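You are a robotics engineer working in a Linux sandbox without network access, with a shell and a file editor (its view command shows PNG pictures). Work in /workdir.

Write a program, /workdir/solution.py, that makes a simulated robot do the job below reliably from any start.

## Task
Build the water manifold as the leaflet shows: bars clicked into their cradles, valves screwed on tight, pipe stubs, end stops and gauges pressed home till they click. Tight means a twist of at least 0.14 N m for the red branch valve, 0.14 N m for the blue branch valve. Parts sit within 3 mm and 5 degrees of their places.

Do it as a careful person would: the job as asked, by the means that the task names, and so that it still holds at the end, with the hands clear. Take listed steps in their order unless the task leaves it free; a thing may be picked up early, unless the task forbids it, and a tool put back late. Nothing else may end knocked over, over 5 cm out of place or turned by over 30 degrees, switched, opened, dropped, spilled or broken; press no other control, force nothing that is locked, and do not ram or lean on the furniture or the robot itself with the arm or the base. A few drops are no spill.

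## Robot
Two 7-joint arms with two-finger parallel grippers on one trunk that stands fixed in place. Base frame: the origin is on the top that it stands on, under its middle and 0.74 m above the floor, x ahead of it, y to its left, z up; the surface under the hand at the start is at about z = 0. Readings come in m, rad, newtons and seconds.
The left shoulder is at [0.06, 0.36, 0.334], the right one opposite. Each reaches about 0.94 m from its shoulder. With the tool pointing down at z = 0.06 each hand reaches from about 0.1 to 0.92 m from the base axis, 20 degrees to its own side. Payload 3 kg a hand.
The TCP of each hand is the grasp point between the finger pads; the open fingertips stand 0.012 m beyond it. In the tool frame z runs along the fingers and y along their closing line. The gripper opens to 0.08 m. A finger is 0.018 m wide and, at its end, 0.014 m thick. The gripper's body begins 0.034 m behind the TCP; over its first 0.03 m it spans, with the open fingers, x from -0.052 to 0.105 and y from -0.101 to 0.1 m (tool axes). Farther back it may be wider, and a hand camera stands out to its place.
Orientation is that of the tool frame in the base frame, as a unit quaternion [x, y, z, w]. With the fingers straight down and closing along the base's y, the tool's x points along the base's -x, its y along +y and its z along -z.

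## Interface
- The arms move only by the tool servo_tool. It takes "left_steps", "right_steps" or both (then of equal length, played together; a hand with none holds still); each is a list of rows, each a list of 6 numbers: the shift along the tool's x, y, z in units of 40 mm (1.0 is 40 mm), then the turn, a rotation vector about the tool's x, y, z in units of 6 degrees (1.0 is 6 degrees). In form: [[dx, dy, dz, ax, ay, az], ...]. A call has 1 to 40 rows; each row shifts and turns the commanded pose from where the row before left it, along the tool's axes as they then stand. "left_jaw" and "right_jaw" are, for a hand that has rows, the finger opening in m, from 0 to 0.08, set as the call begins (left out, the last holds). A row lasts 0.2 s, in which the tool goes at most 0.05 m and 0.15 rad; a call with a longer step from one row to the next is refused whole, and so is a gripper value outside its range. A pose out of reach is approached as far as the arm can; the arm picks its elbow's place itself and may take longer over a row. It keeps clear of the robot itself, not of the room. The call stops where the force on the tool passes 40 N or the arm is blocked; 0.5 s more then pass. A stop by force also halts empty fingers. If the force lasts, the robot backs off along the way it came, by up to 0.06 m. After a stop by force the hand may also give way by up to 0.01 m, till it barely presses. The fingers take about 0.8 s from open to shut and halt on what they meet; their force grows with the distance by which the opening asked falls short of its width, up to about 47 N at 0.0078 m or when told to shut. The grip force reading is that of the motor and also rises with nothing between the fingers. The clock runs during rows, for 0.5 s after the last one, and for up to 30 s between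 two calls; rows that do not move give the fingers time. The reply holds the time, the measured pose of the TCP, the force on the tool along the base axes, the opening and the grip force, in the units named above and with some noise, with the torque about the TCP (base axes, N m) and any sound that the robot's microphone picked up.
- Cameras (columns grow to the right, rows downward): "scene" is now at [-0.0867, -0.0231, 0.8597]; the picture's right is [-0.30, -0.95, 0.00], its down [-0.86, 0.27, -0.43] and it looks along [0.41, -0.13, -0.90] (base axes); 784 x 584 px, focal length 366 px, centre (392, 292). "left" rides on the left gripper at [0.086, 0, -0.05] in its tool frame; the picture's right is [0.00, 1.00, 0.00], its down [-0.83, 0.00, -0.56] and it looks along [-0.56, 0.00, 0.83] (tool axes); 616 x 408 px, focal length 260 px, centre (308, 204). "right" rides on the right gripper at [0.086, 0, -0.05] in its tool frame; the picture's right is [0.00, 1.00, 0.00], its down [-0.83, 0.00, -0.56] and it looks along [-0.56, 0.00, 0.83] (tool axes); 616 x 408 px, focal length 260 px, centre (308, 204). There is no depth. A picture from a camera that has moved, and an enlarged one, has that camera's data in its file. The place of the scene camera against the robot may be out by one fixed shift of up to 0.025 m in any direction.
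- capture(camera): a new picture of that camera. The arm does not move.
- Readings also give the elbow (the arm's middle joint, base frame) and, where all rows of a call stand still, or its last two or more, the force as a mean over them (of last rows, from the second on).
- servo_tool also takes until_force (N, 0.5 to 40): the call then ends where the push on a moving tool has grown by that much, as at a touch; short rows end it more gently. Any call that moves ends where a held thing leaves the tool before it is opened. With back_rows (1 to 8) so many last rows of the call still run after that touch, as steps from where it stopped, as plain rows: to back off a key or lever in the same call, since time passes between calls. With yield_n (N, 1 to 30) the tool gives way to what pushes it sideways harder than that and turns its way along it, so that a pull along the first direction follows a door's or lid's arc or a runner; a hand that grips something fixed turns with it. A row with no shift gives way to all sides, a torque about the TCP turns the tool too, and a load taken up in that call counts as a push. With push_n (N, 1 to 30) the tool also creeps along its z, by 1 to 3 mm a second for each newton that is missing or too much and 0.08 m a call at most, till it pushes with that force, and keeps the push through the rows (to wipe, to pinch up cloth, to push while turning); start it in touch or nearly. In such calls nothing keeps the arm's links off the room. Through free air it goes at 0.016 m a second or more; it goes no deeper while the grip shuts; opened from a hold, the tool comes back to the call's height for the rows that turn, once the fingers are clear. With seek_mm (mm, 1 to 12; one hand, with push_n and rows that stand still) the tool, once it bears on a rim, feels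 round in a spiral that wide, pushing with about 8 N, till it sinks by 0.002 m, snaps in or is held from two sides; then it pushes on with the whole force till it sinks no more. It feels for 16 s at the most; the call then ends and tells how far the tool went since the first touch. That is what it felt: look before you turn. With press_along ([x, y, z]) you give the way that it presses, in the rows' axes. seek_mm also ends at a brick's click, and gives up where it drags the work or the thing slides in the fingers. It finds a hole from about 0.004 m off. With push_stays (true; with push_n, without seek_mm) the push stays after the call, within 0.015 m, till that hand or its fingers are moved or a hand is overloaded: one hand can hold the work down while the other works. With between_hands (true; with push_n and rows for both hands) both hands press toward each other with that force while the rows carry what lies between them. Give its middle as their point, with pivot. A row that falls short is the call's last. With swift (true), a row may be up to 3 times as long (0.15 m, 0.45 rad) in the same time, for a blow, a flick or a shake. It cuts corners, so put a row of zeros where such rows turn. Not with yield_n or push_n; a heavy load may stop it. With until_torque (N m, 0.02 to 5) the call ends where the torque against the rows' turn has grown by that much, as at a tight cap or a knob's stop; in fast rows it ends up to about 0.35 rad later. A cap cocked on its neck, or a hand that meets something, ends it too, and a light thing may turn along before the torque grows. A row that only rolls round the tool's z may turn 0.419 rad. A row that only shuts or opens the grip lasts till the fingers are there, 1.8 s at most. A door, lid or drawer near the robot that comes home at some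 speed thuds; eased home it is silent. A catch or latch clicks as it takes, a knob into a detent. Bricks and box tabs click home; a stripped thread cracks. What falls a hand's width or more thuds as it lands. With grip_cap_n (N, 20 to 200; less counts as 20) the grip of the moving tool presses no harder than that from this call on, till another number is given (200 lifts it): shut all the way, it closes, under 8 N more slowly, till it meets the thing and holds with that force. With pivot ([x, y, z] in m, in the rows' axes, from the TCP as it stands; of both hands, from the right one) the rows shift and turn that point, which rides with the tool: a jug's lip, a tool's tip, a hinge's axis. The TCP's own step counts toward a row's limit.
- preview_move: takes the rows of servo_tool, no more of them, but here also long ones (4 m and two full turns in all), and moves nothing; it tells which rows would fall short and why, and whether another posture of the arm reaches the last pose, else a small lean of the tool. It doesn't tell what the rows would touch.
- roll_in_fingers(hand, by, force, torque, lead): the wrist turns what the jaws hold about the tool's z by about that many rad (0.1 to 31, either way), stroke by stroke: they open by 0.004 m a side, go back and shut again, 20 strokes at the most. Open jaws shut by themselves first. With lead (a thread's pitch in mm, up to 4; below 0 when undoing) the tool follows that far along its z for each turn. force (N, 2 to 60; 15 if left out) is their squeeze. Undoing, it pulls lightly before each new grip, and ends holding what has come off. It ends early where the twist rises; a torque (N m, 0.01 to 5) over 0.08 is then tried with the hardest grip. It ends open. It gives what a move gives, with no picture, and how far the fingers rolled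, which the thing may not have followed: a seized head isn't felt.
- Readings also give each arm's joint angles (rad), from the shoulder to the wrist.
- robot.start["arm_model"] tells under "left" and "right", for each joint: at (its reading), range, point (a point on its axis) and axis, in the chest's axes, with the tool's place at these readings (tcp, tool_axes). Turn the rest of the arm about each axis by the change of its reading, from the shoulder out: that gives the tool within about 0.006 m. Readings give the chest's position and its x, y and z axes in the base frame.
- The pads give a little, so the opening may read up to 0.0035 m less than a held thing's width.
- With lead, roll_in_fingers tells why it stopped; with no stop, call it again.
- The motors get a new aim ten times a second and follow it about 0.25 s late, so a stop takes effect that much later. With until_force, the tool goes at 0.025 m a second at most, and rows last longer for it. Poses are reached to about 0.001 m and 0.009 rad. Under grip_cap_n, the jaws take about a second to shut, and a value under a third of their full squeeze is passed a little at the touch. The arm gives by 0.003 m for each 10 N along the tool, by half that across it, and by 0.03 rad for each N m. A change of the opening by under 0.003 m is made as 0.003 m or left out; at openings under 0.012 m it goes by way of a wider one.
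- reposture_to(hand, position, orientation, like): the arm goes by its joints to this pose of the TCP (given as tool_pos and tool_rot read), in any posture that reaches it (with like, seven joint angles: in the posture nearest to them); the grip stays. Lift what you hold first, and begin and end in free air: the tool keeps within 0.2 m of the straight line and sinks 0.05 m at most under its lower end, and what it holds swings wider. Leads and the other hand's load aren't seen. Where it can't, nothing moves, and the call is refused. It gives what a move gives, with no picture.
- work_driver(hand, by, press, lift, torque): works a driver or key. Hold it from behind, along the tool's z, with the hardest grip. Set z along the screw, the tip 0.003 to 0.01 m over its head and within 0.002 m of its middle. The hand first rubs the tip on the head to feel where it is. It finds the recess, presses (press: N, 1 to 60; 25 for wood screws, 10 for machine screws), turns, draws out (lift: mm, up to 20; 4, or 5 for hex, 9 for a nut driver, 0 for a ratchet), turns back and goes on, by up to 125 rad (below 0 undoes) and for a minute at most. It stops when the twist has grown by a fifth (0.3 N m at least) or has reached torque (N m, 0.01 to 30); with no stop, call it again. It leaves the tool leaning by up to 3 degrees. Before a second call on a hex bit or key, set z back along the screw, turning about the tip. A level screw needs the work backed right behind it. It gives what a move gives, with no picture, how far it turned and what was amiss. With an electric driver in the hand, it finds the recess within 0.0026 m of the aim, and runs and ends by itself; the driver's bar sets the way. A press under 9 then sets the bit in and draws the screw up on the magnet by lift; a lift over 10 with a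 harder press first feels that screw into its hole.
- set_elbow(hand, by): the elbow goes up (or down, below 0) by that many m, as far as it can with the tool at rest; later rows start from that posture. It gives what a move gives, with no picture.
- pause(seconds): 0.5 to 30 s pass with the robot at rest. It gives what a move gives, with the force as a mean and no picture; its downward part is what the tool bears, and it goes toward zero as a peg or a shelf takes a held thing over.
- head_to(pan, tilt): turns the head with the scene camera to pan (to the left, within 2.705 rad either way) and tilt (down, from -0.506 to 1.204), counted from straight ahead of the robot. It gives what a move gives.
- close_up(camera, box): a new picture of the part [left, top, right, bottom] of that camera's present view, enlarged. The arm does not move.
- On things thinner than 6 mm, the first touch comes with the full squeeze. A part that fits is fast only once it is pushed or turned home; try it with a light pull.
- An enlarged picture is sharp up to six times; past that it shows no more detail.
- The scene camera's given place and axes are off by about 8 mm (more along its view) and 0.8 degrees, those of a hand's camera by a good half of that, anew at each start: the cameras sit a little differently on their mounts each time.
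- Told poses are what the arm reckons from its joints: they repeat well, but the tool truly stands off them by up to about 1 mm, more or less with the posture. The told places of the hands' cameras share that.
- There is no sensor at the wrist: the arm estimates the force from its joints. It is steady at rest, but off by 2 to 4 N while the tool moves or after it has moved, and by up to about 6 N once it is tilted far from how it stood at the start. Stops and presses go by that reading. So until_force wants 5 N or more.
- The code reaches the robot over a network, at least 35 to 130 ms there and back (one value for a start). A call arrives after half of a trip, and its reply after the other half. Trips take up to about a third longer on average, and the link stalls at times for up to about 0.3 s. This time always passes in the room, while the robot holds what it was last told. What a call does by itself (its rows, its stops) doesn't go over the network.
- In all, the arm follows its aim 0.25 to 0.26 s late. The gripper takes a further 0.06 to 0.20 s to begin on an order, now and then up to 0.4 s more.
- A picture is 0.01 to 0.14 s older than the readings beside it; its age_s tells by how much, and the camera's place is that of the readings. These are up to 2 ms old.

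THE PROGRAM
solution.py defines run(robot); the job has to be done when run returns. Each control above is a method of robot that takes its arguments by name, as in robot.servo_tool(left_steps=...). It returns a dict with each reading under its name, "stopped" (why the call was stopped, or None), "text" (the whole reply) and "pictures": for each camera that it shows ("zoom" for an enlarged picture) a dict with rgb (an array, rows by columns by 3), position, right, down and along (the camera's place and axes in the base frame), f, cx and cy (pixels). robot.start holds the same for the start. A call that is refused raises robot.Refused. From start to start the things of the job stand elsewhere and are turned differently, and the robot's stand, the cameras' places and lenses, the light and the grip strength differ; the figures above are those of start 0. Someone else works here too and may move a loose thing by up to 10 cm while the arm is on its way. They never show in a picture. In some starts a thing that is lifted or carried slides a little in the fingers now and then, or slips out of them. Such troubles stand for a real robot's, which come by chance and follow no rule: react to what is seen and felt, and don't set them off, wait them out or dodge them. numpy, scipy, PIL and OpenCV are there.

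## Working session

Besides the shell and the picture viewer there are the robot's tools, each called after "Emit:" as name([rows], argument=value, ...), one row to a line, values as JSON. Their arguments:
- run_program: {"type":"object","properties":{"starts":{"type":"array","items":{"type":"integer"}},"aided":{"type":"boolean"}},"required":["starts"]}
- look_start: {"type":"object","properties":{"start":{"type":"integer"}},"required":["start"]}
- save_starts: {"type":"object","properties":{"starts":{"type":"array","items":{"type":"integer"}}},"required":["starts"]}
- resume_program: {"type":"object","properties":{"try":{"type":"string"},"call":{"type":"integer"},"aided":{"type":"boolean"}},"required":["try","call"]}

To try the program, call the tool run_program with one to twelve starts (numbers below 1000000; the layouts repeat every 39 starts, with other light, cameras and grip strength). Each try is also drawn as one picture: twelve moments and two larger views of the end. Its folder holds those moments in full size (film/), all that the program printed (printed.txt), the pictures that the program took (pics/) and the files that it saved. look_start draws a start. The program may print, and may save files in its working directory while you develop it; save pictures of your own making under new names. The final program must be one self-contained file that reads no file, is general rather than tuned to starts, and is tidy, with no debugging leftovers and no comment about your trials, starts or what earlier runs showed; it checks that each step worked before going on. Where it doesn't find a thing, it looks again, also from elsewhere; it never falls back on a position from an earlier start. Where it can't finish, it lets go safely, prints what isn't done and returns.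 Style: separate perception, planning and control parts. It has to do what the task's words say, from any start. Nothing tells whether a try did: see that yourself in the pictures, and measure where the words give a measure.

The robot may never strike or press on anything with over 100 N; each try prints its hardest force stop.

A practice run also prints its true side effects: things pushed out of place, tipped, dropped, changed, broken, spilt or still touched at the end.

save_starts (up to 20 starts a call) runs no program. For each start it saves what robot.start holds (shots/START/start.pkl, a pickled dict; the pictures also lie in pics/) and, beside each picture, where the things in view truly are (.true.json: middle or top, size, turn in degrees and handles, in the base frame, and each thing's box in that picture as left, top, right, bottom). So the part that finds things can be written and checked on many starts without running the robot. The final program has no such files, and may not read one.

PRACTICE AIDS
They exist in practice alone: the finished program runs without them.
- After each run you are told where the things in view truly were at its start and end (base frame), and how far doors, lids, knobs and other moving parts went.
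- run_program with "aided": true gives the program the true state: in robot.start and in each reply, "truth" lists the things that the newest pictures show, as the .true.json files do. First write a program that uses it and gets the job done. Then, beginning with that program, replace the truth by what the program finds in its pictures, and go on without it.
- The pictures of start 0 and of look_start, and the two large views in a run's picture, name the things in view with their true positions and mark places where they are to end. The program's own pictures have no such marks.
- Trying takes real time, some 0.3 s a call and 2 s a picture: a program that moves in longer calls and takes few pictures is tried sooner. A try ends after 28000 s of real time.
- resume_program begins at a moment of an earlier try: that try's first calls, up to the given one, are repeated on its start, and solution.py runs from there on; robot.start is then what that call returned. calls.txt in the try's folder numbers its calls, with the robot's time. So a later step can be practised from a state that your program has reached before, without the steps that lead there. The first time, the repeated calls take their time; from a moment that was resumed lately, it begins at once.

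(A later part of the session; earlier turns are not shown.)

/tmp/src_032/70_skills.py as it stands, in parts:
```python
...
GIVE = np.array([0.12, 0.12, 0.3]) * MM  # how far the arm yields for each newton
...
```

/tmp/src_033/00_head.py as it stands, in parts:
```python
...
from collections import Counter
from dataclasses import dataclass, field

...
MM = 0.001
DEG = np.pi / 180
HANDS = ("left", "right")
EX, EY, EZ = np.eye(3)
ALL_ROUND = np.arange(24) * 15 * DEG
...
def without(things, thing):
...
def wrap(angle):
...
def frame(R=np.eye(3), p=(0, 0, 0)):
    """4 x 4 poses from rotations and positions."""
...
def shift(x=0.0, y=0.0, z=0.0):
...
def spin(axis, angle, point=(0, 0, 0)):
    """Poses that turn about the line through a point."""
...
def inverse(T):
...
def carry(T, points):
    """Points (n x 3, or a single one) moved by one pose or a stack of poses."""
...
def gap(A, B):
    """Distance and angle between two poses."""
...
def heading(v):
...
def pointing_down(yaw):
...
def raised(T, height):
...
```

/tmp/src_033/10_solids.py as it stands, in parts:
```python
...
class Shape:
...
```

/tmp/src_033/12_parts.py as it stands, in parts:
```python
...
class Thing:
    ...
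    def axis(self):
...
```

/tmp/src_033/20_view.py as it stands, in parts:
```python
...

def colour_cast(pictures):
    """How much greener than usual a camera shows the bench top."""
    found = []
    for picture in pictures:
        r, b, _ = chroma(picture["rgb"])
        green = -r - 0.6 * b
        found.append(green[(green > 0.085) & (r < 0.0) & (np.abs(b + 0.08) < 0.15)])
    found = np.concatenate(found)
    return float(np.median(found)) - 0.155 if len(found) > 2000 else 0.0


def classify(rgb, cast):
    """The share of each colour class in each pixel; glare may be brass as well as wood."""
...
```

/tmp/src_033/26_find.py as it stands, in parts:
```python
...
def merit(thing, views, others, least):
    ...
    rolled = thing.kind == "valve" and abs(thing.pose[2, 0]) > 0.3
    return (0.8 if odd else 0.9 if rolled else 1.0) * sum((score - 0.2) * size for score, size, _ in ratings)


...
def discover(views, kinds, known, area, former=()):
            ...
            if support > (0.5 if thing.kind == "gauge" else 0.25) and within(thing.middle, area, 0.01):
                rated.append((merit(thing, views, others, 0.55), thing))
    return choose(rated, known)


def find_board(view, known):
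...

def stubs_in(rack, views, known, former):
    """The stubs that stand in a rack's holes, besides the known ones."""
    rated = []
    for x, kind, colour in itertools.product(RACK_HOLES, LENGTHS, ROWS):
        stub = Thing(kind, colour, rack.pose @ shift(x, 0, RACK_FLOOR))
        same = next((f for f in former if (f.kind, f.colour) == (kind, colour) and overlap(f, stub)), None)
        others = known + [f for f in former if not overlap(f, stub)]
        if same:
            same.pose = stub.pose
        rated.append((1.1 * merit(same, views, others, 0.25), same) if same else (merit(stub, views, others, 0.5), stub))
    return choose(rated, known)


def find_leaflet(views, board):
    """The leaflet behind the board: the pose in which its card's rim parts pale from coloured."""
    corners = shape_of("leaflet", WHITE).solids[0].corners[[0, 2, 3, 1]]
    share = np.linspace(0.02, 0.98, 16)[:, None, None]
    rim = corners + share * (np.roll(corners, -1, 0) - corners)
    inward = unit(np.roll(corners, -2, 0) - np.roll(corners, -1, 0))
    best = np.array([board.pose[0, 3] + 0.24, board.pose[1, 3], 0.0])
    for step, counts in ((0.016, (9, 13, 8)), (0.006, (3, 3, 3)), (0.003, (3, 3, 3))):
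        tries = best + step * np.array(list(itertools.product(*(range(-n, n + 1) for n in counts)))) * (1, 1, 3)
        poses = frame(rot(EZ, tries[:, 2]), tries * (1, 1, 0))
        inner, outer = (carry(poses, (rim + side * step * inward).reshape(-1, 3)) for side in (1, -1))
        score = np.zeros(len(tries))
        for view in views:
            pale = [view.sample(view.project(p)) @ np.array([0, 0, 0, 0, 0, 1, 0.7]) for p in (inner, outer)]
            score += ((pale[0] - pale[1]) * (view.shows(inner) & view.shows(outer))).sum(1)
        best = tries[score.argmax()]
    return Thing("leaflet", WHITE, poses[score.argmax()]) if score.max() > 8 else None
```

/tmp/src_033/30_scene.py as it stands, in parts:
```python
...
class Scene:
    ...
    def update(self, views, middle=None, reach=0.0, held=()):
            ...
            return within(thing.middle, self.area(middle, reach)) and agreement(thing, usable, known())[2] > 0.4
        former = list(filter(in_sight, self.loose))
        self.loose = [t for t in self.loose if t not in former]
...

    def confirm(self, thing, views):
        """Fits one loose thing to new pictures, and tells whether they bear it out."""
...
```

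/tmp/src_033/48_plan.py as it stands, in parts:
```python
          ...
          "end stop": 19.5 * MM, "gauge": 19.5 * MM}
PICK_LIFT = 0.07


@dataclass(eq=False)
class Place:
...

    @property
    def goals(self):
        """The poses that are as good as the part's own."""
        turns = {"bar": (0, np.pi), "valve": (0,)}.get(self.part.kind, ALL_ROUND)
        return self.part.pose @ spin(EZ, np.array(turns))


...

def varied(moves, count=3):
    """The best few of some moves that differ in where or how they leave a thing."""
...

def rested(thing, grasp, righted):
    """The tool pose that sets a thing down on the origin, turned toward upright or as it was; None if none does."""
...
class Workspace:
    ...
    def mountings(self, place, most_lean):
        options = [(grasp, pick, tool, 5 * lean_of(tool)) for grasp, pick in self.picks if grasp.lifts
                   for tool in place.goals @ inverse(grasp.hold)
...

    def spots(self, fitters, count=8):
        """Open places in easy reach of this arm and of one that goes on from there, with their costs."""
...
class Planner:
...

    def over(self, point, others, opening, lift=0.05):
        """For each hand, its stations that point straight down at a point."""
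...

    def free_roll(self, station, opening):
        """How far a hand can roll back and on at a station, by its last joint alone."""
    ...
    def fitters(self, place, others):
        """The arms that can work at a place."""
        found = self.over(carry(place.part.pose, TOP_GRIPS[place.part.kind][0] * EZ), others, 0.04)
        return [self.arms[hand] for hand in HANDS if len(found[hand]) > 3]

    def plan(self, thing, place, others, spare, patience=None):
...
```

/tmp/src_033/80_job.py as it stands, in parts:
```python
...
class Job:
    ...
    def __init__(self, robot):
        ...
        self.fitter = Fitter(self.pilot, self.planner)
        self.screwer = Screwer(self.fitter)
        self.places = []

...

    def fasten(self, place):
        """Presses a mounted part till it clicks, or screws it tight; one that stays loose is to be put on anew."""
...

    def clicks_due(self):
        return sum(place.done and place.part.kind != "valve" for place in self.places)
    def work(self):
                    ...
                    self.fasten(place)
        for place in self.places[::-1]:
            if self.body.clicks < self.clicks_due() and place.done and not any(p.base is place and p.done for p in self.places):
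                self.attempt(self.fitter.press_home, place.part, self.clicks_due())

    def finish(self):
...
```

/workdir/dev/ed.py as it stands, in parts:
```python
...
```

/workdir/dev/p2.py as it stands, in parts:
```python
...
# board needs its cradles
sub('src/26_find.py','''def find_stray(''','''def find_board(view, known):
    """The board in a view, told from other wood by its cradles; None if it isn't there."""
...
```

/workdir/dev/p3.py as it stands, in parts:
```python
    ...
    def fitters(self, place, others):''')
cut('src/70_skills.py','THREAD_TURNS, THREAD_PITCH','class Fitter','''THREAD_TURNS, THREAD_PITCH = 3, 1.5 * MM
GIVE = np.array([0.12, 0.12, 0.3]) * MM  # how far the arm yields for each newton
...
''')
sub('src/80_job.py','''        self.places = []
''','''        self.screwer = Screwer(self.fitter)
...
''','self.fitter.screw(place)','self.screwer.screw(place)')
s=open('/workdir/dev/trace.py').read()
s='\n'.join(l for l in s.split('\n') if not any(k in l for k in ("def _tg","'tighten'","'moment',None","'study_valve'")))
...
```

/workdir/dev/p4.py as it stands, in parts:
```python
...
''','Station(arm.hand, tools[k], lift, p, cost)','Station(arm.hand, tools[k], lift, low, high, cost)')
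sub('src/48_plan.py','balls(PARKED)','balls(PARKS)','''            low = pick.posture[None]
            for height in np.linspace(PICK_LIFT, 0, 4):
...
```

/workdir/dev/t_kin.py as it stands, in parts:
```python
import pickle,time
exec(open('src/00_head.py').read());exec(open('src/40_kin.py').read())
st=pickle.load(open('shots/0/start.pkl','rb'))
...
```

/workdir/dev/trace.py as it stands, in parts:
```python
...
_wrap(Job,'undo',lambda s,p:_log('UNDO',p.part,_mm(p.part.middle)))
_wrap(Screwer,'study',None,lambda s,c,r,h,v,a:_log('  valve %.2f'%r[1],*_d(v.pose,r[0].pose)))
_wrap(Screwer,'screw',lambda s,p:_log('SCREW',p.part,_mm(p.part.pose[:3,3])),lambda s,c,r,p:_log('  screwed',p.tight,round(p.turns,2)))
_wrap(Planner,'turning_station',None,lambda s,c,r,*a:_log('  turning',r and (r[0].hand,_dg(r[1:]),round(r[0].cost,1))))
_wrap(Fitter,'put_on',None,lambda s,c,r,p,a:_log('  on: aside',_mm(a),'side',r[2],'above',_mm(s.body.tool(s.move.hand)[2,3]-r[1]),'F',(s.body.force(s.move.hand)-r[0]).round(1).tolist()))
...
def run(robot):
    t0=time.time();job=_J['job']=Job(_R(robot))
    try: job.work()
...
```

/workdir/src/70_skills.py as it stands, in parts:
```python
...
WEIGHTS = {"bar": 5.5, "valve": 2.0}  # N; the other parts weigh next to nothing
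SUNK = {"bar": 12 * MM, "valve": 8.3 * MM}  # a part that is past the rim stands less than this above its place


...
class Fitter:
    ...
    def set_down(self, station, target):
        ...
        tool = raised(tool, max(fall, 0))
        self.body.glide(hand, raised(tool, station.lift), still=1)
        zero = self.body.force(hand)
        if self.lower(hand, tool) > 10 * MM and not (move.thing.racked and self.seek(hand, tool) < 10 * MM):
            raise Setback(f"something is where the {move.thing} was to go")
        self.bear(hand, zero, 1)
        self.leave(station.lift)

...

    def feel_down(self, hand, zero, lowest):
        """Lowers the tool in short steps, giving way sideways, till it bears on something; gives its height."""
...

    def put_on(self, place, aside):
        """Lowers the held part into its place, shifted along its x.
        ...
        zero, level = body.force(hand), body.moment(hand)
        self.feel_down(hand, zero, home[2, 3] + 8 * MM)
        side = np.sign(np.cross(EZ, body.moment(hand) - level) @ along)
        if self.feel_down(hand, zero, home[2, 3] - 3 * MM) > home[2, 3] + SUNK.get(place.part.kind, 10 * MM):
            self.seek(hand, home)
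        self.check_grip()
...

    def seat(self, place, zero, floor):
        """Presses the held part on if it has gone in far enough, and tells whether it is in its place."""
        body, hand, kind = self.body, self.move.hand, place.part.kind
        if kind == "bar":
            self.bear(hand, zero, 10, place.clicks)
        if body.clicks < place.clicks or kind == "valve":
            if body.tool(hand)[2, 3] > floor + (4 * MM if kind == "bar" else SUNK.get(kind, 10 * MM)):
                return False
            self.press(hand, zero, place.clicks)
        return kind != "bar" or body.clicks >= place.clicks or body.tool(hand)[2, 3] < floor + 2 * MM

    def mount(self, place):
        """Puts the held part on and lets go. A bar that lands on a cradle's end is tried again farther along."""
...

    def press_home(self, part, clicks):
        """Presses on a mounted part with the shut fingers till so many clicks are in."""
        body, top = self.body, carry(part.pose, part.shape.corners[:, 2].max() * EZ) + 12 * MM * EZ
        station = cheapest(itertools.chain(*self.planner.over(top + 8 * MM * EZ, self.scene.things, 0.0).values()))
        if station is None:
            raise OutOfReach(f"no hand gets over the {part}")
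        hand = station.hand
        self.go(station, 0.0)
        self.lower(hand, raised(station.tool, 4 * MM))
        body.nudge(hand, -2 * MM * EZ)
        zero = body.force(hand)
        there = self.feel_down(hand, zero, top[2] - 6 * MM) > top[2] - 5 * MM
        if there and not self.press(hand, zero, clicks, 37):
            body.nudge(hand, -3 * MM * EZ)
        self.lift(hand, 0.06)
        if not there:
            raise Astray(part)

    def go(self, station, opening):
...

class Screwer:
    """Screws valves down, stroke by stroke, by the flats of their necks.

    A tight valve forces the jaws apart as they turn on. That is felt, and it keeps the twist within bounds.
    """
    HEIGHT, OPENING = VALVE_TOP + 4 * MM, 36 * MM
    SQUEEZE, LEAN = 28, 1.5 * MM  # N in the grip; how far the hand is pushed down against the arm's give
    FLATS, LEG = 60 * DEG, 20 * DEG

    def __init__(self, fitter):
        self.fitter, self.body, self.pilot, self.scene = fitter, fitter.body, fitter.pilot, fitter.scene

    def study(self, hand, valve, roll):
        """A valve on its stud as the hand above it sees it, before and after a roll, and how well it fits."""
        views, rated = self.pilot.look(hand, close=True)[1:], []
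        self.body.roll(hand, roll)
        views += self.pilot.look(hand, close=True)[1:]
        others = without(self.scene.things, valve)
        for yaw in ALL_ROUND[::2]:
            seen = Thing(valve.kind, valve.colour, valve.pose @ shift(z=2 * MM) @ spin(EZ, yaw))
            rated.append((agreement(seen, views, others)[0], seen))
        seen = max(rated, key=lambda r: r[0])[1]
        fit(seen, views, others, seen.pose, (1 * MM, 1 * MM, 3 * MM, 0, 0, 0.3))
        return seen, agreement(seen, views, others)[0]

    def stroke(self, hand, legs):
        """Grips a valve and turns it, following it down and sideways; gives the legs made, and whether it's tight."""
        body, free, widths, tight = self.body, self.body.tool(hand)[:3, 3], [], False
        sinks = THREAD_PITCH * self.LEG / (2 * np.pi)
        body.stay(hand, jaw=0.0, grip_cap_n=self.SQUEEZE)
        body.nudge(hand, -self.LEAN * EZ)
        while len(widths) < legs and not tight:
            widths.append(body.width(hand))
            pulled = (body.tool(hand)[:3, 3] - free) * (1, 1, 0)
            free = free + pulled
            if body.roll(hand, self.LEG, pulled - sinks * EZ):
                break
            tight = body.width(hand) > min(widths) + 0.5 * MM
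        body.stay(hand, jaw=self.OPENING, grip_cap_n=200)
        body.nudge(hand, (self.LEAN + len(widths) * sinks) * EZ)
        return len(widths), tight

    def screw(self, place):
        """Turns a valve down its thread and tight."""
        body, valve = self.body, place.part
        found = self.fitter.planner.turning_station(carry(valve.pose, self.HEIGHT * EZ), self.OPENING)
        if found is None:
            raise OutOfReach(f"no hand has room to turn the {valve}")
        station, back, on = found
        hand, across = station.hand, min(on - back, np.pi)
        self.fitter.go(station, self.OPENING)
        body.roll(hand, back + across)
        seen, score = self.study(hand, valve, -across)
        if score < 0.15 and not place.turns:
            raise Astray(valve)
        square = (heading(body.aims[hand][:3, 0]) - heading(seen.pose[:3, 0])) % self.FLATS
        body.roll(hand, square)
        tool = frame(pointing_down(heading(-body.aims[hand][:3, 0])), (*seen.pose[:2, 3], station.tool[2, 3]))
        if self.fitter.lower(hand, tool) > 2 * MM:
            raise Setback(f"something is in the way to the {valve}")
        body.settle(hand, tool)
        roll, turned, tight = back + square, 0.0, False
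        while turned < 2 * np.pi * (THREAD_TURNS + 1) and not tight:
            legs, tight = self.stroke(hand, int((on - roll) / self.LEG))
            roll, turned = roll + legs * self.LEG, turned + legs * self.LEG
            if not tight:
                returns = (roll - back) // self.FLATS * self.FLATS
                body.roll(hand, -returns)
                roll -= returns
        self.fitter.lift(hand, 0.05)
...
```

```bash
cd /workdir && python3 - <<'EOF'
import sys;sys.path.insert(0,'dev')
from ed import *
cut('src/20_view.py','def colour_cast','def classify','''def colour_cast(pictures):
    """How much greener than usual a camera shows the bench top, which is the greenest of all it sees."""
    r, b = (np.concatenate([c.ravel() for c in channel]) for channel in zip(*(chroma(p["rgb"])[:2] for p in pictures)))
    green = (-r - 0.6 * b)[np.abs(b + 0.08) < 0.15]
    return float(np.median(green[green > np.percentile(green, 90) - 0.08])) - 0.155


''')
sub('src/26_find.py','''    return (0.8 if odd else 0.9 if rolled else 1.0) * sum((score - 0.2) * size for score, size, _ in ratings)
''','''    gains = [(score - 0.2) * size / ((view.eye - thing.middle) ** 2).sum() for view, (score, size, _) in zip(views, ratings)]
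    return (0.8 if odd else 0.9 if rolled else 1.0) * sum(gains)
''','''                rated.append((merit(thing, views, others, 0.55), thing))
    return choose(rated, known)
''','''                rated.append((merit(thing, views, others, 0.55), thing))
    found = choose(rated, known)
    return [t for k, t in enumerate(found) if t in former or merit(t, views, known + found[:k], 0.4) > 0]
''')
cut('src/26_find.py','def stubs_in','def find_leaflet','''def stubs_in(rack, views, known, former):
    """The stubs in a rack's holes, new ones taken for short; former ones stay unless the pictures deny them."""
    views, found = [view for view in views if view.steep(rack.middle)], []
    for x in RACK_HOLES:
        rivals = {colour: Thing("short stub", colour, rack.pose @ shift(x, 0, RACK_FLOOR)) for colour in ROWS}
        same = next((stub for stub in former if overlap(stub, rivals[RED])), None)
        others = known + without(former, same)
        score, _, shown = agreement(rivals[same.colour], views, others) if same else (-1, 0, 1)
        if score > -0.3 or shown < 0.4:
            same.pose = rivals[RED].pose
            found.append(same)
        elif views:
            found += choose([(merit(stub, views, others, 0.5), stub) for stub in rivals.values()], known)
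    return found


def told_by_length(stubs, colour, views, known):
    """The racked stubs of one colour, the long one being that whose upper end the pictures bear out best."""
    def gain(stub):
        score, size, _ = agreement(Thing("long stub", colour, stub.pose, upper_end), views, known + short)
        return (score - 0.5) * size + 150 * MM ** 2 * (stub.kind == "long stub")
    upper_end = Shape([rod(colour, 8, *np.array(list(LENGTHS.values())) / MM)], 3 * MM)
    short = [Thing("short stub", stub.colour, stub.pose) for stub in stubs]
    stubs = [stub for stub in stubs if stub.colour == colour]
    left, tallest = PARTS - Counter((t.kind, t.colour) for t in known), max(stubs, key=gain, default=None)
    has_long = stubs and left["long stub", colour] and (gain(tallest) > 0 or len(stubs) > left["short stub", colour])
    kinds = ["long stub" if has_long and stub is tallest else "short stub" for stub in stubs]
    return [stub if stub.kind == kind else Thing(kind, colour, stub.pose) for stub, kind in zip(stubs, kinds)]


''')
cut('src/30_scene.py','        former = list(filter(in_sight','    def confirm','''        stubs = [t for t in self.loose if t.racked]
        former = [t for t in self.loose if not t.racked and in_sight(t)]
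        self.loose = [t for t in self.loose if t not in former + stubs]
        area = self.area(middle, reach + 0.12)
        self.loose += discover(views, [("rack", WOOD)], known() + stubs, area, [t for t in former if t.kind == "rack"])
        stubs = [stub for rack in self.loose if rack.kind == "rack" for stub in stubs_in(rack, views, known(), stubs)]
        former = [t for t in former if t.kind != "rack"]
        self.loose += [stub for colour in ROWS for stub in told_by_length(stubs, colour, views, known() + former)]
        self.loose += discover(views, list(PARTS), known(), area, former)

''')
cut('src/48_plan.py','''        options = [(grasp, pick, tool, 5 * lean_of(tool)) for grasp''','    def spots','''        picks = [(grasp, pick) for grasp, pick in self.picks if grasp.lifts]
        if self.thing.kind in ROUND:  # of the grasps that hold it alike, the best will do
            holds = [tuple(grasp.hold[:3, 2:].round(3).ravel()) for grasp, _ in picks]
            picks = [picks[k] for k, hold in enumerate(holds) if holds.index(hold) == k]
        options = [(grasp, pick, tool, 5 * lean_of(tool)) for grasp, pick in picks for tool in place.goals @ inverse(grasp.hold)
                   if lean_of(tool) < most_lean and abs(tool[2, 1]) < 0.1]
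        batches = (self.moves(options[k:k + 72], DEPTHS[self.thing.kind] + 0.03, "mount") for k in range(0, 288, 72))
        return sorted(next(filter(None, batches), []), key=lambda m: m.cost)[:2]

''')
cut('src/48_plan.py','def varied','def rested','''def difference(thing, a, b):
    """How unlike two poses of a thing are; 1 stands for about 8 cm or 80 degrees."""
    angle = np.arccos(np.clip(a[:3, 2] @ b[:3, 2], -1, 1)) if thing.kind in ROUND else gap(a, b)[1]
    return 12 * np.linalg.norm(carry(a, thing.shape.middle) - carry(b, thing.shape.middle)) + 0.7 * angle


def varied(moves, count=3):
    """The best few of some moves that differ in where or how they leave a thing, and don't leave it as it is."""
    found = []
    for move in sorted(moves, key=lambda m: m.cost):
        if len(found) < count and difference(move.thing, move.target, move.thing.pose) > 0.5 and all(
                difference(move.thing, move.target, m.target) > 1 for m in found):
            found.append(move)
    return found


''')
EOF
cat > dev/t_sur.py <<'EOF'
"""replay the surveys of traced runs; compare with the scene found then"""
from common import *
for a in sys.argv[1:]:
    d='runs/%s_start%s'%tuple(a.split(':'));s=int(a.split(':')[1])
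    tag,_,specs,things,extra=dumps(d)[0];pickle.dump(things,open('/tmp/sc%s.pkl'%s,'wb'));_,sc=load_scene('/tmp/sc%s.pkl'%s,s)
    casts={c:colour_cast([picture_of(d,p[0]) for p in specs if p[2]==c]) for c in {p[2] for p in specs}}
    t0=time.time();sc.update([view_of(d,(p[0],p[1],casts[p[2]])+p[3:]) for p in specs]);old=load_scene(d+'/scene.pkl',s)[1].loose
    same=lambda t,u: str(t)==str(u) and np.linalg.norm(t.middle-u.middle)<.008 and abs(t.axis[2]-u.axis[2])<.3 and (t.kind!='valve' or gap(t.pose,u.pose)[1]<.4)
    f=lambda L,M:[(str(t),(t.middle*1e3).round().tolist()[:2],t.pose[2,:3].round(1).tolist()) for t in L if not any(same(t,u) for u in M)]
    print(a,'%.0fs'%(time.time()-t0),'missing',dict(sc.missing()),'extra',dict(Counter((t.kind,t.colour) for t in sc.loose if t.kind!='rack')-PARTS),'NEW',f(sc.loose,old),'OLD',f(old,sc.loose),flush=True)
    pickle.dump([(t.kind,t.colour,t.pose) for t in sc.things],open('/workdir/v/scene%d.pkl'%s,'wb'))
EOF
(timeout 570 python3 dev/t_sur.py 033:0 033:1 033:2 033:6 033:10 033:13 033:15 033:17 033:18 033:20 033:21 > /tmp/a.txt 2>&1 &
timeout 570 python3 dev/t_sur.py 033:22 032:3 032:4 032:5 032:7 032:16 032:31 030:9 030:12 030:19 030:26 > /tmp/b.txt 2>&1; wait); cat /tmp/a.txt /tmp/b.txt
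```

```text
033:0 26s missing {} extra {} NEW [('red short stub', [388.0, 161.0], [0.0, 0.0, 1.0])] OLD [('red long stub', [387.0, 161.0], [0.0, 0.0, 1.0])]
033:1 24s missing {} extra {} NEW [('red short stub', [421.0, 3.0], [0.0, 0.0, 1.0])] OLD [('red long stub', [421.0, 3.0], [0.0, 0.0, 1.0])]
033:2 23s missing {} extra {} NEW [] OLD []
033:6 23s missing {} extra {} NEW [('red short stub', [379.0, 155.0], [0.0, 0.0, 1.0])] OLD [('red long stub', [379.0, 155.0], [0.0, 0.0, 1.0])]
033:10 27s missing {} extra {} NEW [] OLD []
033:13 28s missing {} extra {} NEW [] OLD []
033:15 29s missing {} extra {} NEW [('red short stub', [410.0, 106.0], [0.0, 0.0, 1.0])] OLD [('red long stub', [410.0, 106.0], [0.0, 0.0, 1.0])]
033:17 28s missing {} extra {} NEW [] OLD []
033:18 31s missing {} extra {} NEW [] OLD []
033:20 32s missing {} extra {} NEW [] OLD [('end stop', [462.0, -670.0], [0.0, 0.0, -1.0])]
033:21 31s missing {} extra {} NEW [] OLD []
033:22 27s missing {} extra {} NEW [('red short stub', [424.0, -3.0], [0.0, 0.0, 1.0])] OLD [('red long stub', [424.0, -3.0], [0.0, 0.0, 1.0])]
032:3 25s missing {} extra {} NEW [] OLD []
032:4 23s missing {} extra {} NEW [('blue short stub', [385.0, -81.0], [0.0, 0.0, 1.0])] OLD [('blue long stub', [386.0, -84.0], [0.0, 0.0, 1.0])]
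032:5 24s missing {} extra {} NEW [] OLD []
032:7 26s missing {} extra {} NEW [] OLD []
032:16 25s missing {} extra {} NEW [] OLD []
032:31 27s missing {} extra {} NEW [('red short stub', [354.0, 102.0], [0.0, 0.0, 1.0])] OLD [('red long stub', [355.0, 102.0], [0.0, 0.0, 1.0])]
030:9 31s missing {} extra {} NEW [] OLD [('blue long stub', [333.0, -573.0], [0.0, 0.0, 1.0]), ('blue long stub', [349.0, -515.0], [0.0, 0.0, 1.0]), ('red long stub', [395.0, 30.0], [0.0, 0.0, 1.0]), ('red long stub', [396.0, 90.0], [0.0, 0.0, 1.0]), ('end stop', [294.0, 122.0], [-1.0, 0.0, 0.0]), ('end stop', [222.0, -797.0], [-1.0, 0.0, 0.0])]
030:12 29s missing {} extra {} NEW [] OLD [('red long stub', [407.0, 162.0], [0.0, 0.0, 1.0]), ('red long stub', [420.0, 103.0], [0.0, 0.0, 1.0])]
030:19 30s missing {} extra {} NEW [] OLD [('red long stub', [411.0, 303.0], [0.0, 0.0, 1.0]), ('red long stub', [404.0, 362.0], [0.0, 0.0, 1.0]), ('blue long stub', [397.0, -189.0], [0.0, 0.0, 1.0])]
030:26 29s missing {} extra {} NEW [] OLD [('red long stub', [252.0, 95.0], [0.0, 0.0, 1.0]), ('red long stub', [277.0, 150.0], [0.0, 0.0, 1.0])]
```

```bash
cd /workdir && python3 - <<'EOF'
import sys;sys.path.insert(0,'dev')
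from ed import *
sub('src/48_plan.py','''PICK_LIFT = 0.07
''','''PICK_LIFT = 0.07
# Where a bar may be pressed, the best first: on a stud, between two, or at an end.
BAR_SPOTS = [(x * MM, 0, BAR_TOP if x % 80 else STUD_TOP) for x in (0, 40, -40, 80, -80, 106, -106)]
''','''    @property
    def goals(self):''','''    @property
    def bar(self):
        return self.base.bar if self.base else self.part

    @property
    def goals(self):''')
cut('src/48_plan.py','    def over(self','    def free_roll','''    def over(self, point, others, opening, tilt=np.eye(4)):
        """For each hand, its stations all round a point: straight down at it, or tilted from there."""
        tools = frame(pointing_down(ALL_ROUND), point) @ tilt
        return {hand: list(filter(None, self.stations(self.room(hand, others), tools, opening, 0.05))) for hand in HANDS}

    def pressing_station(self, part):
        """A station where the tips of the shut fingers bear on a mounted part; None if there is none."""
        spots = BAR_SPOTS if part.kind == "bar" else [part.shape.corners[:, 2].max() * EZ]
        for spot, lean in itertools.product(spots, np.array([0, 12, 25, 40]) * DEG):
            on_tips = spin(EY, lean) @ shift(9 * MM * (lean > 0), 0, -12 * MM)
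            found = self.over(carry(part.pose, spot), without(self.scene.things, part), 0.0, on_tips)
            if any(found.values()):
                return cheapest(itertools.chain(*found.values()))
        return None

''')
sub('src/48_plan.py','''        found = self.over(carry(place.part.pose, TOP_GRIPS[place.part.kind][0] * EZ), others, 0.04)
        return [self.arms[hand] for hand in HANDS if len(found[hand]) > 3]
''','''        point = carry(place.part.pose, TOP_GRIPS[place.part.kind][0] * EZ)
        found = [self.over(point, others, 0.04, spin(EY, lean * DEG)) for lean in (0, 30)]
        return [self.arms[hand] for hand in HANDS if max(len(f[hand]) for f in found) > 3]
''')
sub('src/70_skills.py','''        self.body.glide(hand, raised(tool, station.lift), still=1)
        zero = self.body.force(hand)
        if self.lower(hand, tool) > 10 * MM and not (move.thing.racked and self.seek(hand, tool) < 10 * MM):
''','''        self.body.glide(hand, raised(tool, station.lift), still=1)
        zero = self.body.force(hand)
        short = self.lower(hand, tool)
        self.check_grip()
        if short > 10 * MM and not (move.thing.racked and self.seek(hand, tool) < 10 * MM):
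''','''SUNK = {"bar": 12 * MM, "valve": 8.3 * MM}  # a part that is past the rim stands less than this above its place
''','''SUNK = {"bar": 12 * MM, "valve": 8.3 * MM}  # a part that is past the rim stands less than this above its place
''')
cut('src/70_skills.py','    def feel_down','    def put_on','''    def feel_down(self, hand, zero, floor, least):
        """Lowers the tool till it bears on something or is this far over a floor; gives how far over it is.

        It gives way sideways, and takes shorter steps near the floor.
        """
        body = self.body
        for _ in range(20):
            excess, height = body.force(hand) - zero, body.tool(hand)[2, 3] - floor
            sideways = GIVE[:2] * excess[:2] * (np.linalg.norm(excess[:2]) > 4)
            if height < least or excess[2] > TOUCH or body.nudge(hand, (*sideways, -3 * MM if height > 5 * MM else -1.2 * MM)):
                break
        return body.tool(hand)[2, 3] - floor

''')
sub('src/70_skills.py','''        self.feel_down(hand, zero, home[2, 3] + 8 * MM)
''','''        self.feel_down(hand, zero, home[2, 3], 8 * MM)
''','''        if self.feel_down(hand, zero, home[2, 3] - 3 * MM) > home[2, 3] + SUNK.get(place.part.kind, 10 * MM):
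''','''        if self.feel_down(hand, zero, home[2, 3], -3 * MM) > SUNK.get(place.part.kind, 10 * MM):
''')
cut('src/70_skills.py','    def seat(','    def mount(','''    def seat(self, place, zero, floor):
        """Tells whether the held part has gone in, and presses it on; a bar would spring out again if clicked in the hand."""
        hand, kind = self.move.hand, place.part.kind
        if self.body.tool(hand)[2, 3] > floor + (3.5 * MM if kind == "bar" else SUNK.get(kind, 10 * MM)):
            return False
        if kind != "bar":
            self.press(hand, zero, place.clicks)
        return True

''')
cut('src/70_skills.py','    def press_home(','    def go(','''    def press_home(self, part, clicks):
        """Presses on a mounted part with the shut fingers till so many clicks are in."""
        body, station = self.body, self.planner.pressing_station(part)
        if station is None:
            raise OutOfReach(f"no hand gets over the {part}")
        hand = station.hand
        self.go(station, 0.0)
        self.lower(hand, raised(station.tool, 12 * MM))
        body.nudge(hand, -2 * MM * EZ)
        zero = body.force(hand)
        there = self.feel_down(hand, zero, station.tool[2, 3], -6 * MM) > -5 * MM
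        if there and not self.press(hand, zero, clicks, 37):
            body.nudge(hand, -3 * MM * EZ)
        self.lift(hand, station.hover[2, 3] - body.aims[hand][2, 3])
        if not there:
            raise Astray(part)

''')
cut('src/70_skills.py','class Screwer:',None,'''class Screwer:
    """Screws a valve down, stroke by stroke, by the flats of its neck.

    A tight valve forces the jaws apart as they turn on. That is felt, and it keeps the twist within bounds.
    The thread has whole turns, so the lever ends up the way it stood when the thread was started.
    """
    HEIGHT, OPENING = VALVE_TOP + 4 * MM, 36 * MM
    SQUEEZE, LEAN = 28, 1.5 * MM  # N in the grip; how far the hand is pushed down against the arm's give
    FLATS, LEG = 60 * DEG, 20 * DEG
    RISE = 4.5 * MM  # lifts a valve off its thread, not off its stud

    def __init__(self, fitter, place):
        self.fitter, self.body, self.place, self.valve = fitter, fitter.body, place, place.part
        found = fitter.planner.turning_station(carry(self.valve.pose, self.HEIGHT * EZ), self.OPENING)
        if found is None:
            raise OutOfReach(f"no hand has room to turn the {self.valve}")
        self.station, self.back, self.on = found
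        self.hand, self.angle = self.station.hand, 0.0

    def roll(self, angle, offset=None):
        self.angle += angle
        return self.body.roll(self.hand, angle, offset)

    def study(self):
        """The valve on its stud as the hand above sees it from two sides, and how well that fits."""
        views, rated, valve = [], [], self.valve
        for angle in (min(self.back + np.pi, self.on), self.back):
            self.roll(angle - self.angle)
            views += self.fitter.pilot.look(self.hand, close=True)[1:]
        others = without(self.fitter.scene.things, valve)
        for yaw in ALL_ROUND[::2]:
            seen = Thing(valve.kind, valve.colour, valve.pose @ shift(z=2 * MM) @ spin(EZ, yaw))
            rated.append((agreement(seen, views, others)[0], seen))
        seen = max(rated, key=lambda r: r[0])[1]
        fit(seen, views, others, seen.pose, (1 * MM, 1 * MM, 3 * MM, 0, 0, 0.3))
        return seen, agreement(seen, views, others)[0]

    def come_down(self, seen, angle):
        """Lowers the open jaws round the neck, square to the first pair of flats from a roll angle on."""
        body, hand = self.body, self.hand
        square = heading(body.aims[hand][:3, 0]) - heading(seen.pose[:3, 0])
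        self.roll(angle - self.angle + (square + self.angle - angle) % self.FLATS)
        tool = frame(pointing_down(heading(-body.aims[hand][:3, 0])), (*seen.pose[:2, 3], self.station.tool[2, 3]))
        if self.fitter.lower(hand, tool) > 2 * MM:
            raise Setback(f"something is in the way to the {self.valve}")
        body.settle(hand, tool)

    def restart_thread(self, seen, turn):
        """Backs the valve off the start of its thread, and sets it on again turned clockwise by an angle."""
        body, hand = self.body, self.hand
        self.come_down(seen, min(self.back + max(self.LEG, -turn), self.on - self.FLATS))
        goal, free = np.clip(self.angle + turn, self.back, self.on), body.tool(hand)[:3, 3]
        body.stay(hand, jaw=0.0, grip_cap_n=self.SQUEEZE)
        self.roll(-self.LEG, (body.tool(hand)[:3, 3] - free) * (1, 1, 0))
        body.nudge(hand, self.RISE * EZ)
        self.roll(goal - self.angle, np.zeros(3))
        body.nudge(hand, -self.RISE * EZ)
        body.stay(hand, jaw=self.OPENING, grip_cap_n=200)
        self.fitter.lift(hand, self.station.lift)

    def stroke(self):
        """Grips the valve and turns it, following it down and sideways; gives the angle, and whether it's tight."""
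        body, hand, start, widths, tight = self.body, self.hand, self.angle, [], False
        free, sinks = body.tool(hand)[:3, 3], THREAD_PITCH * self.LEG / (2 * np.pi)
        body.stay(hand, jaw=0.0, grip_cap_n=self.SQUEEZE)
        body.nudge(hand, -self.LEAN * EZ)
        while self.angle + self.LEG <= self.on and not tight:
            widths.append(body.width(hand))
            pulled = (body.tool(hand)[:3, 3] - free) * (1, 1, 0)
            free = free + pulled
            if self.roll(self.LEG, pulled - sinks * EZ):
                break
            tight = body.width(hand) > min(widths) + 0.5 * MM
        body.stay(hand, jaw=self.OPENING, grip_cap_n=200)
        body.nudge(hand, (self.LEAN + len(widths) * sinks) * EZ)
        return self.angle - start, tight

    def screw(self):
        """Sets the lever the way the leaflet shows it, and turns the valve down its thread and tight."""
        place, turned, tight = self.place, 0.0, False
        self.fitter.go(self.station, self.OPENING)
        for tries_left in (3, 2, 1, 0):
            seen, score = self.study()
            if score < 0.15 and not place.turns:
                raise Astray(self.valve)
            turn = wrap(heading(seen.pose[:3, 0]) - heading(self.valve.pose[:3, 0]))
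            if place.turns or abs(turn) < 3 * DEG or not tries_left:
                break
            self.restart_thread(seen, turn)
        self.come_down(seen, self.back)
        while turned < 2 * np.pi * (THREAD_TURNS + 1) and not tight:
            self.roll(-((self.angle - self.back) // self.FLATS) * self.FLATS)
            angle, tight = self.stroke()
            turned += angle
        self.fitter.lift(self.hand, self.station.lift)
        place.turns += turned / (2 * np.pi)
        place.tight = tight and place.turns > THREAD_TURNS - 0.5
''')
sub('src/80_job.py','''        self.screwer = Screwer(self.fitter)
''','')
cut('src/80_job.py','    def fasten(','    def clicks_due','''    def screw(self, place):
        Screwer(self.fitter, place).screw()

    def press(self, part, clicks):
        """Presses on a mounted part if a click is wanting."""
        if part in self.scene.mounted and self.body.clicks < clicks:
            self.attempt(self.fitter.press_home, part, clicks)

    def fasten(self, place):
        """Presses a mounted part till it clicks, or screws it tight; one that stays loose is to be put on anew.

        Where something has been heard to spring out, the bar is pressed again as well.
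        """
        is_valve = place.part.kind == "valve"
        for _ in range(3):
            if place.part in self.scene.mounted and not is_valve:
                self.press(place.part, place.clicks)
            if place.part in self.scene.mounted and place.base and self.body.pops:
                self.press(place.bar, place.clicks)
            if place.part in self.scene.mounted and is_valve and not place.tight and place.turns < THREAD_TURNS + 1:
                self.attempt(self.screw, place)
        if place.part in self.scene.mounted:
            place.done = place.tight if is_valve else self.body.clicks >= place.clicks
            if not place.done:
                self.undo(place)

''')
sub('src/80_job.py','''        for place in self.places[::-1]:
            if self.body.clicks < self.clicks_due() and place.done and not any(p.base is place and p.done for p in self.places):
                self.attempt(self.fitter.press_home, place.part, self.clicks_due())
''','''        for place in self.places:
            if place.done and place.part.kind in ("bar", "end stop", "gauge"):
                self.press(place.part, self.clicks_due())
''')
sub('dev/trace.py','''_wrap(Screwer,'study',None,lambda s,c,r,h,v,a:_log('  valve %.2f'%r[1],*_d(v.pose,r[0].pose)))
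_wrap(Screwer,'screw',lambda s,p:_log('SCREW',p.part,_mm(p.part.pose[:3,3])),lambda s,c,r,p:_log('  screwed',p.tight,round(p.turns,2)))
''','''_wrap(Screwer,'study',None,lambda s,c,r:_log('  valve %.2f'%r[1],*_d(s.valve.pose,r[0].pose)))
_wrap(Screwer,'screw',lambda s:_log('SCREW',s.valve,_mm(s.valve.pose[:3,3])),lambda s,c,r:_log('  screwed',s.place.tight,round(s.place.turns,2)))
_wrap(Planner,'pressing_station',None,lambda s,c,r,p:_log('  pressing',r and (r.hand,_mm(carry(inverse(p.pose),r.tool[:3,3])),_dg(lean_of(r.tool)),round(r.cost,1))))
def _guard(s,p):
    if time.process_time()-_J['c0']>900 or time.time()-_J['t0']>7000: raise RuntimeError('dev guard')
_wrap(Job,'fetch',_guard)
_wrap(Planner,'next_move',_guard)
''','''t0=time.time();job''','''t0=_J['t0']=time.time();_J['c0']=time.process_time();job''')
EOF
cat > dev/t_pr.py <<'EOF'
from common import *
for s in map(int,sys.argv[1:]):
    arms,sc=load_scene('v/scene%d.pkl'%s,s);places=leaflet_steps(sc.board);sc.loose=[];P=Planner(arms,sc,{h:PARKS[0] for h in HANDS}.get);out=[]
    for n in (2,8,14,20):
        sc.mounted=[p.part for p in places[:n]]
        for p in places[:2]:
            t0=time.time();r=P.pressing_station(p.part);out.append((n,r and (r.hand[0],round(carry(inverse(p.part.pose),r.tool[:3,3])[0]*1e3),round(lean_of(r.tool)/DEG),round(float(r.cost),1)),round(time.time()-t0)))
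    print(s,out,flush=True)
EOF
timeout 500 python3 dev/t_pr.py 0 21 & timeout 500 python3 dev/t_pr.py 1 16; wait
```

```text
1 [(2, ('l', 0, 0, 0.5), 0), (2, ('l', 0, 0, 0.5), 0), (8, None, 2), (8, None, 2), (14, None, 2), (14, None, 2), (20, None, 3), (20, None, 2)]
0 [(2, ('r', 0, 0, 0.3), 0), (2, ('l', 0, 0, 0.5), 0), (8, None, 2), (8, None, 2), (14, None, 2), (14, None, 2), (20, None, 2), (20, None, 3)]
21 [(2, ('r', 0, 0, 0.5), 0), (2, ('r', 0, 0, 0.5), 0), (8, None, 2), (8, None, 2), (14, None, 2), (14, None, 2), (20, None, 2), (20, None, 2)]
16 [(2, ('l', 0, 0, 0.5), 0), (2, ('l', 0, 0, 0.5), 0), (8, None, 2), (8, None, 2), (14, None, 2), (14, None, 2), (20, None, 2), (20, None, 2)]
```

```bash
cd /workdir && python3 - <<'EOF'
import sys;sys.path.insert(0,'dev')
from ed import *
sub('src/48_plan.py','''BAR_SPOTS = [(x * MM, 0, BAR_TOP if x % 80 else STUD_TOP) for x in (0, 40, -40, 80, -80, 106, -106)]
''','''BAR_SPOTS = [(x * MM, y * MM, BAR_TOP if x % 80 else STUD_TOP) for x, y in
             ((0, 0), (40, 8), (40, -8), (-40, 8), (-40, -8), (80, 0), (-80, 0), (110, 0), (-110, 0))]
''','''np.array([0, 12, 25, 40]) * DEG''','''np.array([0, 20, 40, 50]) * DEG''')
EOF
timeout 500 python3 dev/t_pr.py 0 21 3 & timeout 500 python3 dev/t_pr.py 1 16 31; wait
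```

```text
0 [(2, ('r', 0, 0, 0.3), 0), (2, ('l', 0, 0, 0.5), 0), (8, ('l', 40, 40, 7.7), 1), (8, ('l', 40, 40, 6.7), 0), (14, ('r', 40, 40, 4.8), 1), (14, ('l', 40, 40, 6.7), 1), (20, ('r', 40, 40, 5.3), 1), (20, ('l', 40, 40, 7.3), 1)]
1 [(2, ('l', 0, 0, 0.5), 0), (2, ('l', 0, 0, 0.5), 0), (8, ('l', 40, 40, 7.6), 1), (8, ('r', 40, 40, 7.0), 1), (14, ('r', 40, 40, 4.8), 1), (14, ('r', -113, 50, 7.0), 3), (20, ('r', 40, 40, 5.3), 1), (20, ('r', -113, 50, 7.0), 3)]
21 [(2, ('r', 0, 0, 0.5), 0), (2, ('r', 0, 0, 0.5), 0), (8, ('r', 40, 40, 7.5), 0), (8, ('l', 40, 40, 6.8), 1), (14, ('l', 40, 40, 4.7), 1), (14, ('l', -111, 40, 4.7), 3), (20, ('l', 40, 40, 5.2), 1), (20, ('l', -113, 50, 4.1), 4)]
16 [(2, ('l', 0, 0, 0.5), 0), (2, ('l', 0, 0, 0.5), 0), (8, ('l', 40, 40, 8.0), 0), (8, ('r', 40, 50, 5.6), 1), (14, ('r', 40, 40, 4.7), 1), (14, ('r', 40, 50, 5.6), 1), (20, ('r', 40, 40, 5.1), 1), (20, ('r', 40, 50, 7.0), 1)]
31 [(2, ('l', 0, 0, 0.5), 0), (2, ('l', 0, 0, 0.5), 0), (8, ('l', 40, 40, 7.9), 0), (8, ('r', 40, 50, 5.7), 1), (14, ('r', 40, 40, 4.7), 1), (14, ('r', 40, 50, 5.7), 1), (20, ('r', 40, 40, 5.1), 1), (20, ('r', 40, 50, 7.1), 1)]
3 [(2, ('l', 0, 0, 0.5), 0), (2, ('l', 0, 0, 0.5), 0), (8, ('l', 40, 40, 7.6), 0), (8, ('r', 40, 40, 6.9), 1), (14, ('r', 40, 40, 5.9), 1), (14, ('r', -113, 50, 7.1), 3), (20, ('r', 40, 40, 6.3), 1), (20, ('r', -113, 50, 7.1), 4)]
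```

```bash
cd /workdir && python3 - <<'EOF'
import sys;sys.path.insert(0,'dev')
from ed import *
cut('src/48_plan.py','    def pressing_station','    def free_roll','''    def pressing_station(self, part):
        """A station where the tips of the shut fingers bear on a mounted part; None if there is none."""
        spots, best = BAR_SPOTS if part.kind == "bar" else [part.shape.corners[:, 2].max() * EZ], None
        for spot, lean in itertools.product(spots, np.array([0, 20, 40, 50]) * DEG):
            extra = 50 * abs(spot[0]) + 3 * lean
            if best is None or extra < best.cost:
                on_tips = spin(EY, lean) @ shift(9 * MM * (lean > 0), 0, -12 * MM)
                found = self.over(carry(part.pose, spot), without(self.scene.things, part), 0.0, on_tips)
                best = cheapest([best] + [replace(s, cost=s.cost + extra) for s in itertools.chain(*found.values())])
        return best

''')
sub('src/00_head.py','import dataclass, field','import dataclass, replace')
EOF
grep -n "field" src/*.py; timeout 500 python3 dev/t_pr.py 0 21 
cat > dev/x4.py <<'EOF'
_ls=leaflet_steps
def leaflet_steps(b):
    c=BLUE if int(b.pose[1,3]*1e3//25)%2 else RED
    out=[p for p in _ls(b) if p.part.kind=='bar' or (p.part.kind=='valve' and p.part.colour==c)]
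    for p,a in zip(out[2:],(40,-100,25)): p.off=a*DEG
    return out
_g=Place.goals.fget
Place.goals=property(lambda s:_g(s)@spin(EZ,getattr(s,'off',0.)))
def _pop(job,place):
    body=job.body;S=Screwer(job.fitter,place);hand=S.hand;job.fitter.go(S.station,S.OPENING);seen,_=S.study();_log('  FINAL YAW',_d(place.part.pose,seen.pose)[1][2])
    S.come_down(seen,S.back+.3);body.stay(hand,2);z=body.force(hand);body.stay(hand,jaw=0.0);c=body.clicks;way=body.tool(hand)[:3,1];k=0
    for k in range(1,14):
        if body.nudge(hand,way*.8*MM) or body.clicks<c or abs((z-body.force(hand))@way)>30: break
    f=(z-body.force(hand))@way;body.stay(hand,jaw=.045);job.fitter.lift(hand,.05);_log('POP',c-body.clicks,k,round(f,1));return body.clicks<c
def _try(job,place,spots,name):
    global BAR_SPOTS
    old=BAR_SPOTS;BAR_SPOTS=[tuple(np.array(s)*MM) for s in spots] if spots else old;c=job.body.clicks
    job.press(place.bar,c+1);BAR_SPOTS=old;_log('RECLICK',name,job.body.clicks>c);return job.body.clicks>c
_V=[('stud0',[(0,0,40)]),('side',[(x,y,28) for x in(40,-40) for y in (8,-8)]),('stud80',[(80,0,40),(-80,0,40)]),('end',[(110,0,28),(-110,0,28)])]
_f=Job.fasten
def _fasten(s,place):
    k=s.places.index(place);Screwer.RISE=0. if k==4 else 4.5*MM
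    _f(s,place)
    if k<2 or not place.done: return
    for i in {2:(0,2,3),3:(1,),4:(1,)}[k]:
        if not _pop(s,place): break
        for name,spots in _V[i:]+_V[:i]:
            if _try(s,place,spots,name): break
        else: raise Setback('no re-click')
Job.fasten=_fasten
EOF
bash dev/mkt.sh dev/x4.py
(ONLY=bar timeout 400 python3 dev/t_plan.py 1 2 7 > /tmp/a.txt 2>&1 & ONLY=bar timeout 400 python3 dev/t_plan.py 21 13 31 > /tmp/b.txt 2>&1; wait); cat /tmp/a.txt /tmp/b.txt
```

```text
0 [(2, ('r', 0, 0, 0.3), 0), (2, ('l', 0, 0, 0.5), 0), (8, ('r', -40, 50, 6.1), 2), (8, ('l', 40, 50, 8.6), 2), (14, ('r', -40, 50, 6.1), 2), (14, ('l', 40, 50, 8.6), 3), (20, ('r', 40, 50, 6.1), 2), (20, ('l', -40, 50, 9.1), 3)]
21 [(2, ('r', 0, 0, 0.5), 0), (2, ('r', 0, 0, 0.5), 0), (8, ('l', 40, 50, 6.0), 1), (8, ('l', 40, 40, 10.9), 2), (14, ('l', 40, 50, 6.0), 2), (14, ('l', -113, 50, 12.2), 2), (20, ('l', 40, 50, 6.0), 2), (20, ('l', -113, 50, 12.2), 3)]
1 51 Rbba 15>15 c14 t21 SLIDE | Rbba 0>0 c5 t10~ | Rbba 44>-46 c7~ | Rbba 0>0 c4 | Rrba 0>0 c5 t10
2 13 Rbba -15>-15 c20 SLIDE | Rbba 44>-46 c8~ | Rbba 0>0 c2 | Rrba 0>0 c3
7 16 Rbba 0>0 c6~ | Rbba -23>67 c12~ | Rbba 0>0 c4 | Rrba 0>0 c6
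21 6 Rbba 0>0 c3 | Lrba 0>0 c8
13 29 HEM blue valve 8 | Rbba 0>0 c9 t13~ | Rbba 44>-46 c9~ | Rbba 0>0 c4 | Rrba 0>0 c6
31 38 Rbba 30>30 c20 t18~ | Rbba 44>-46 c8 t10~ | Rbba 0>0 c5 | Lrba 0>0 c11
```

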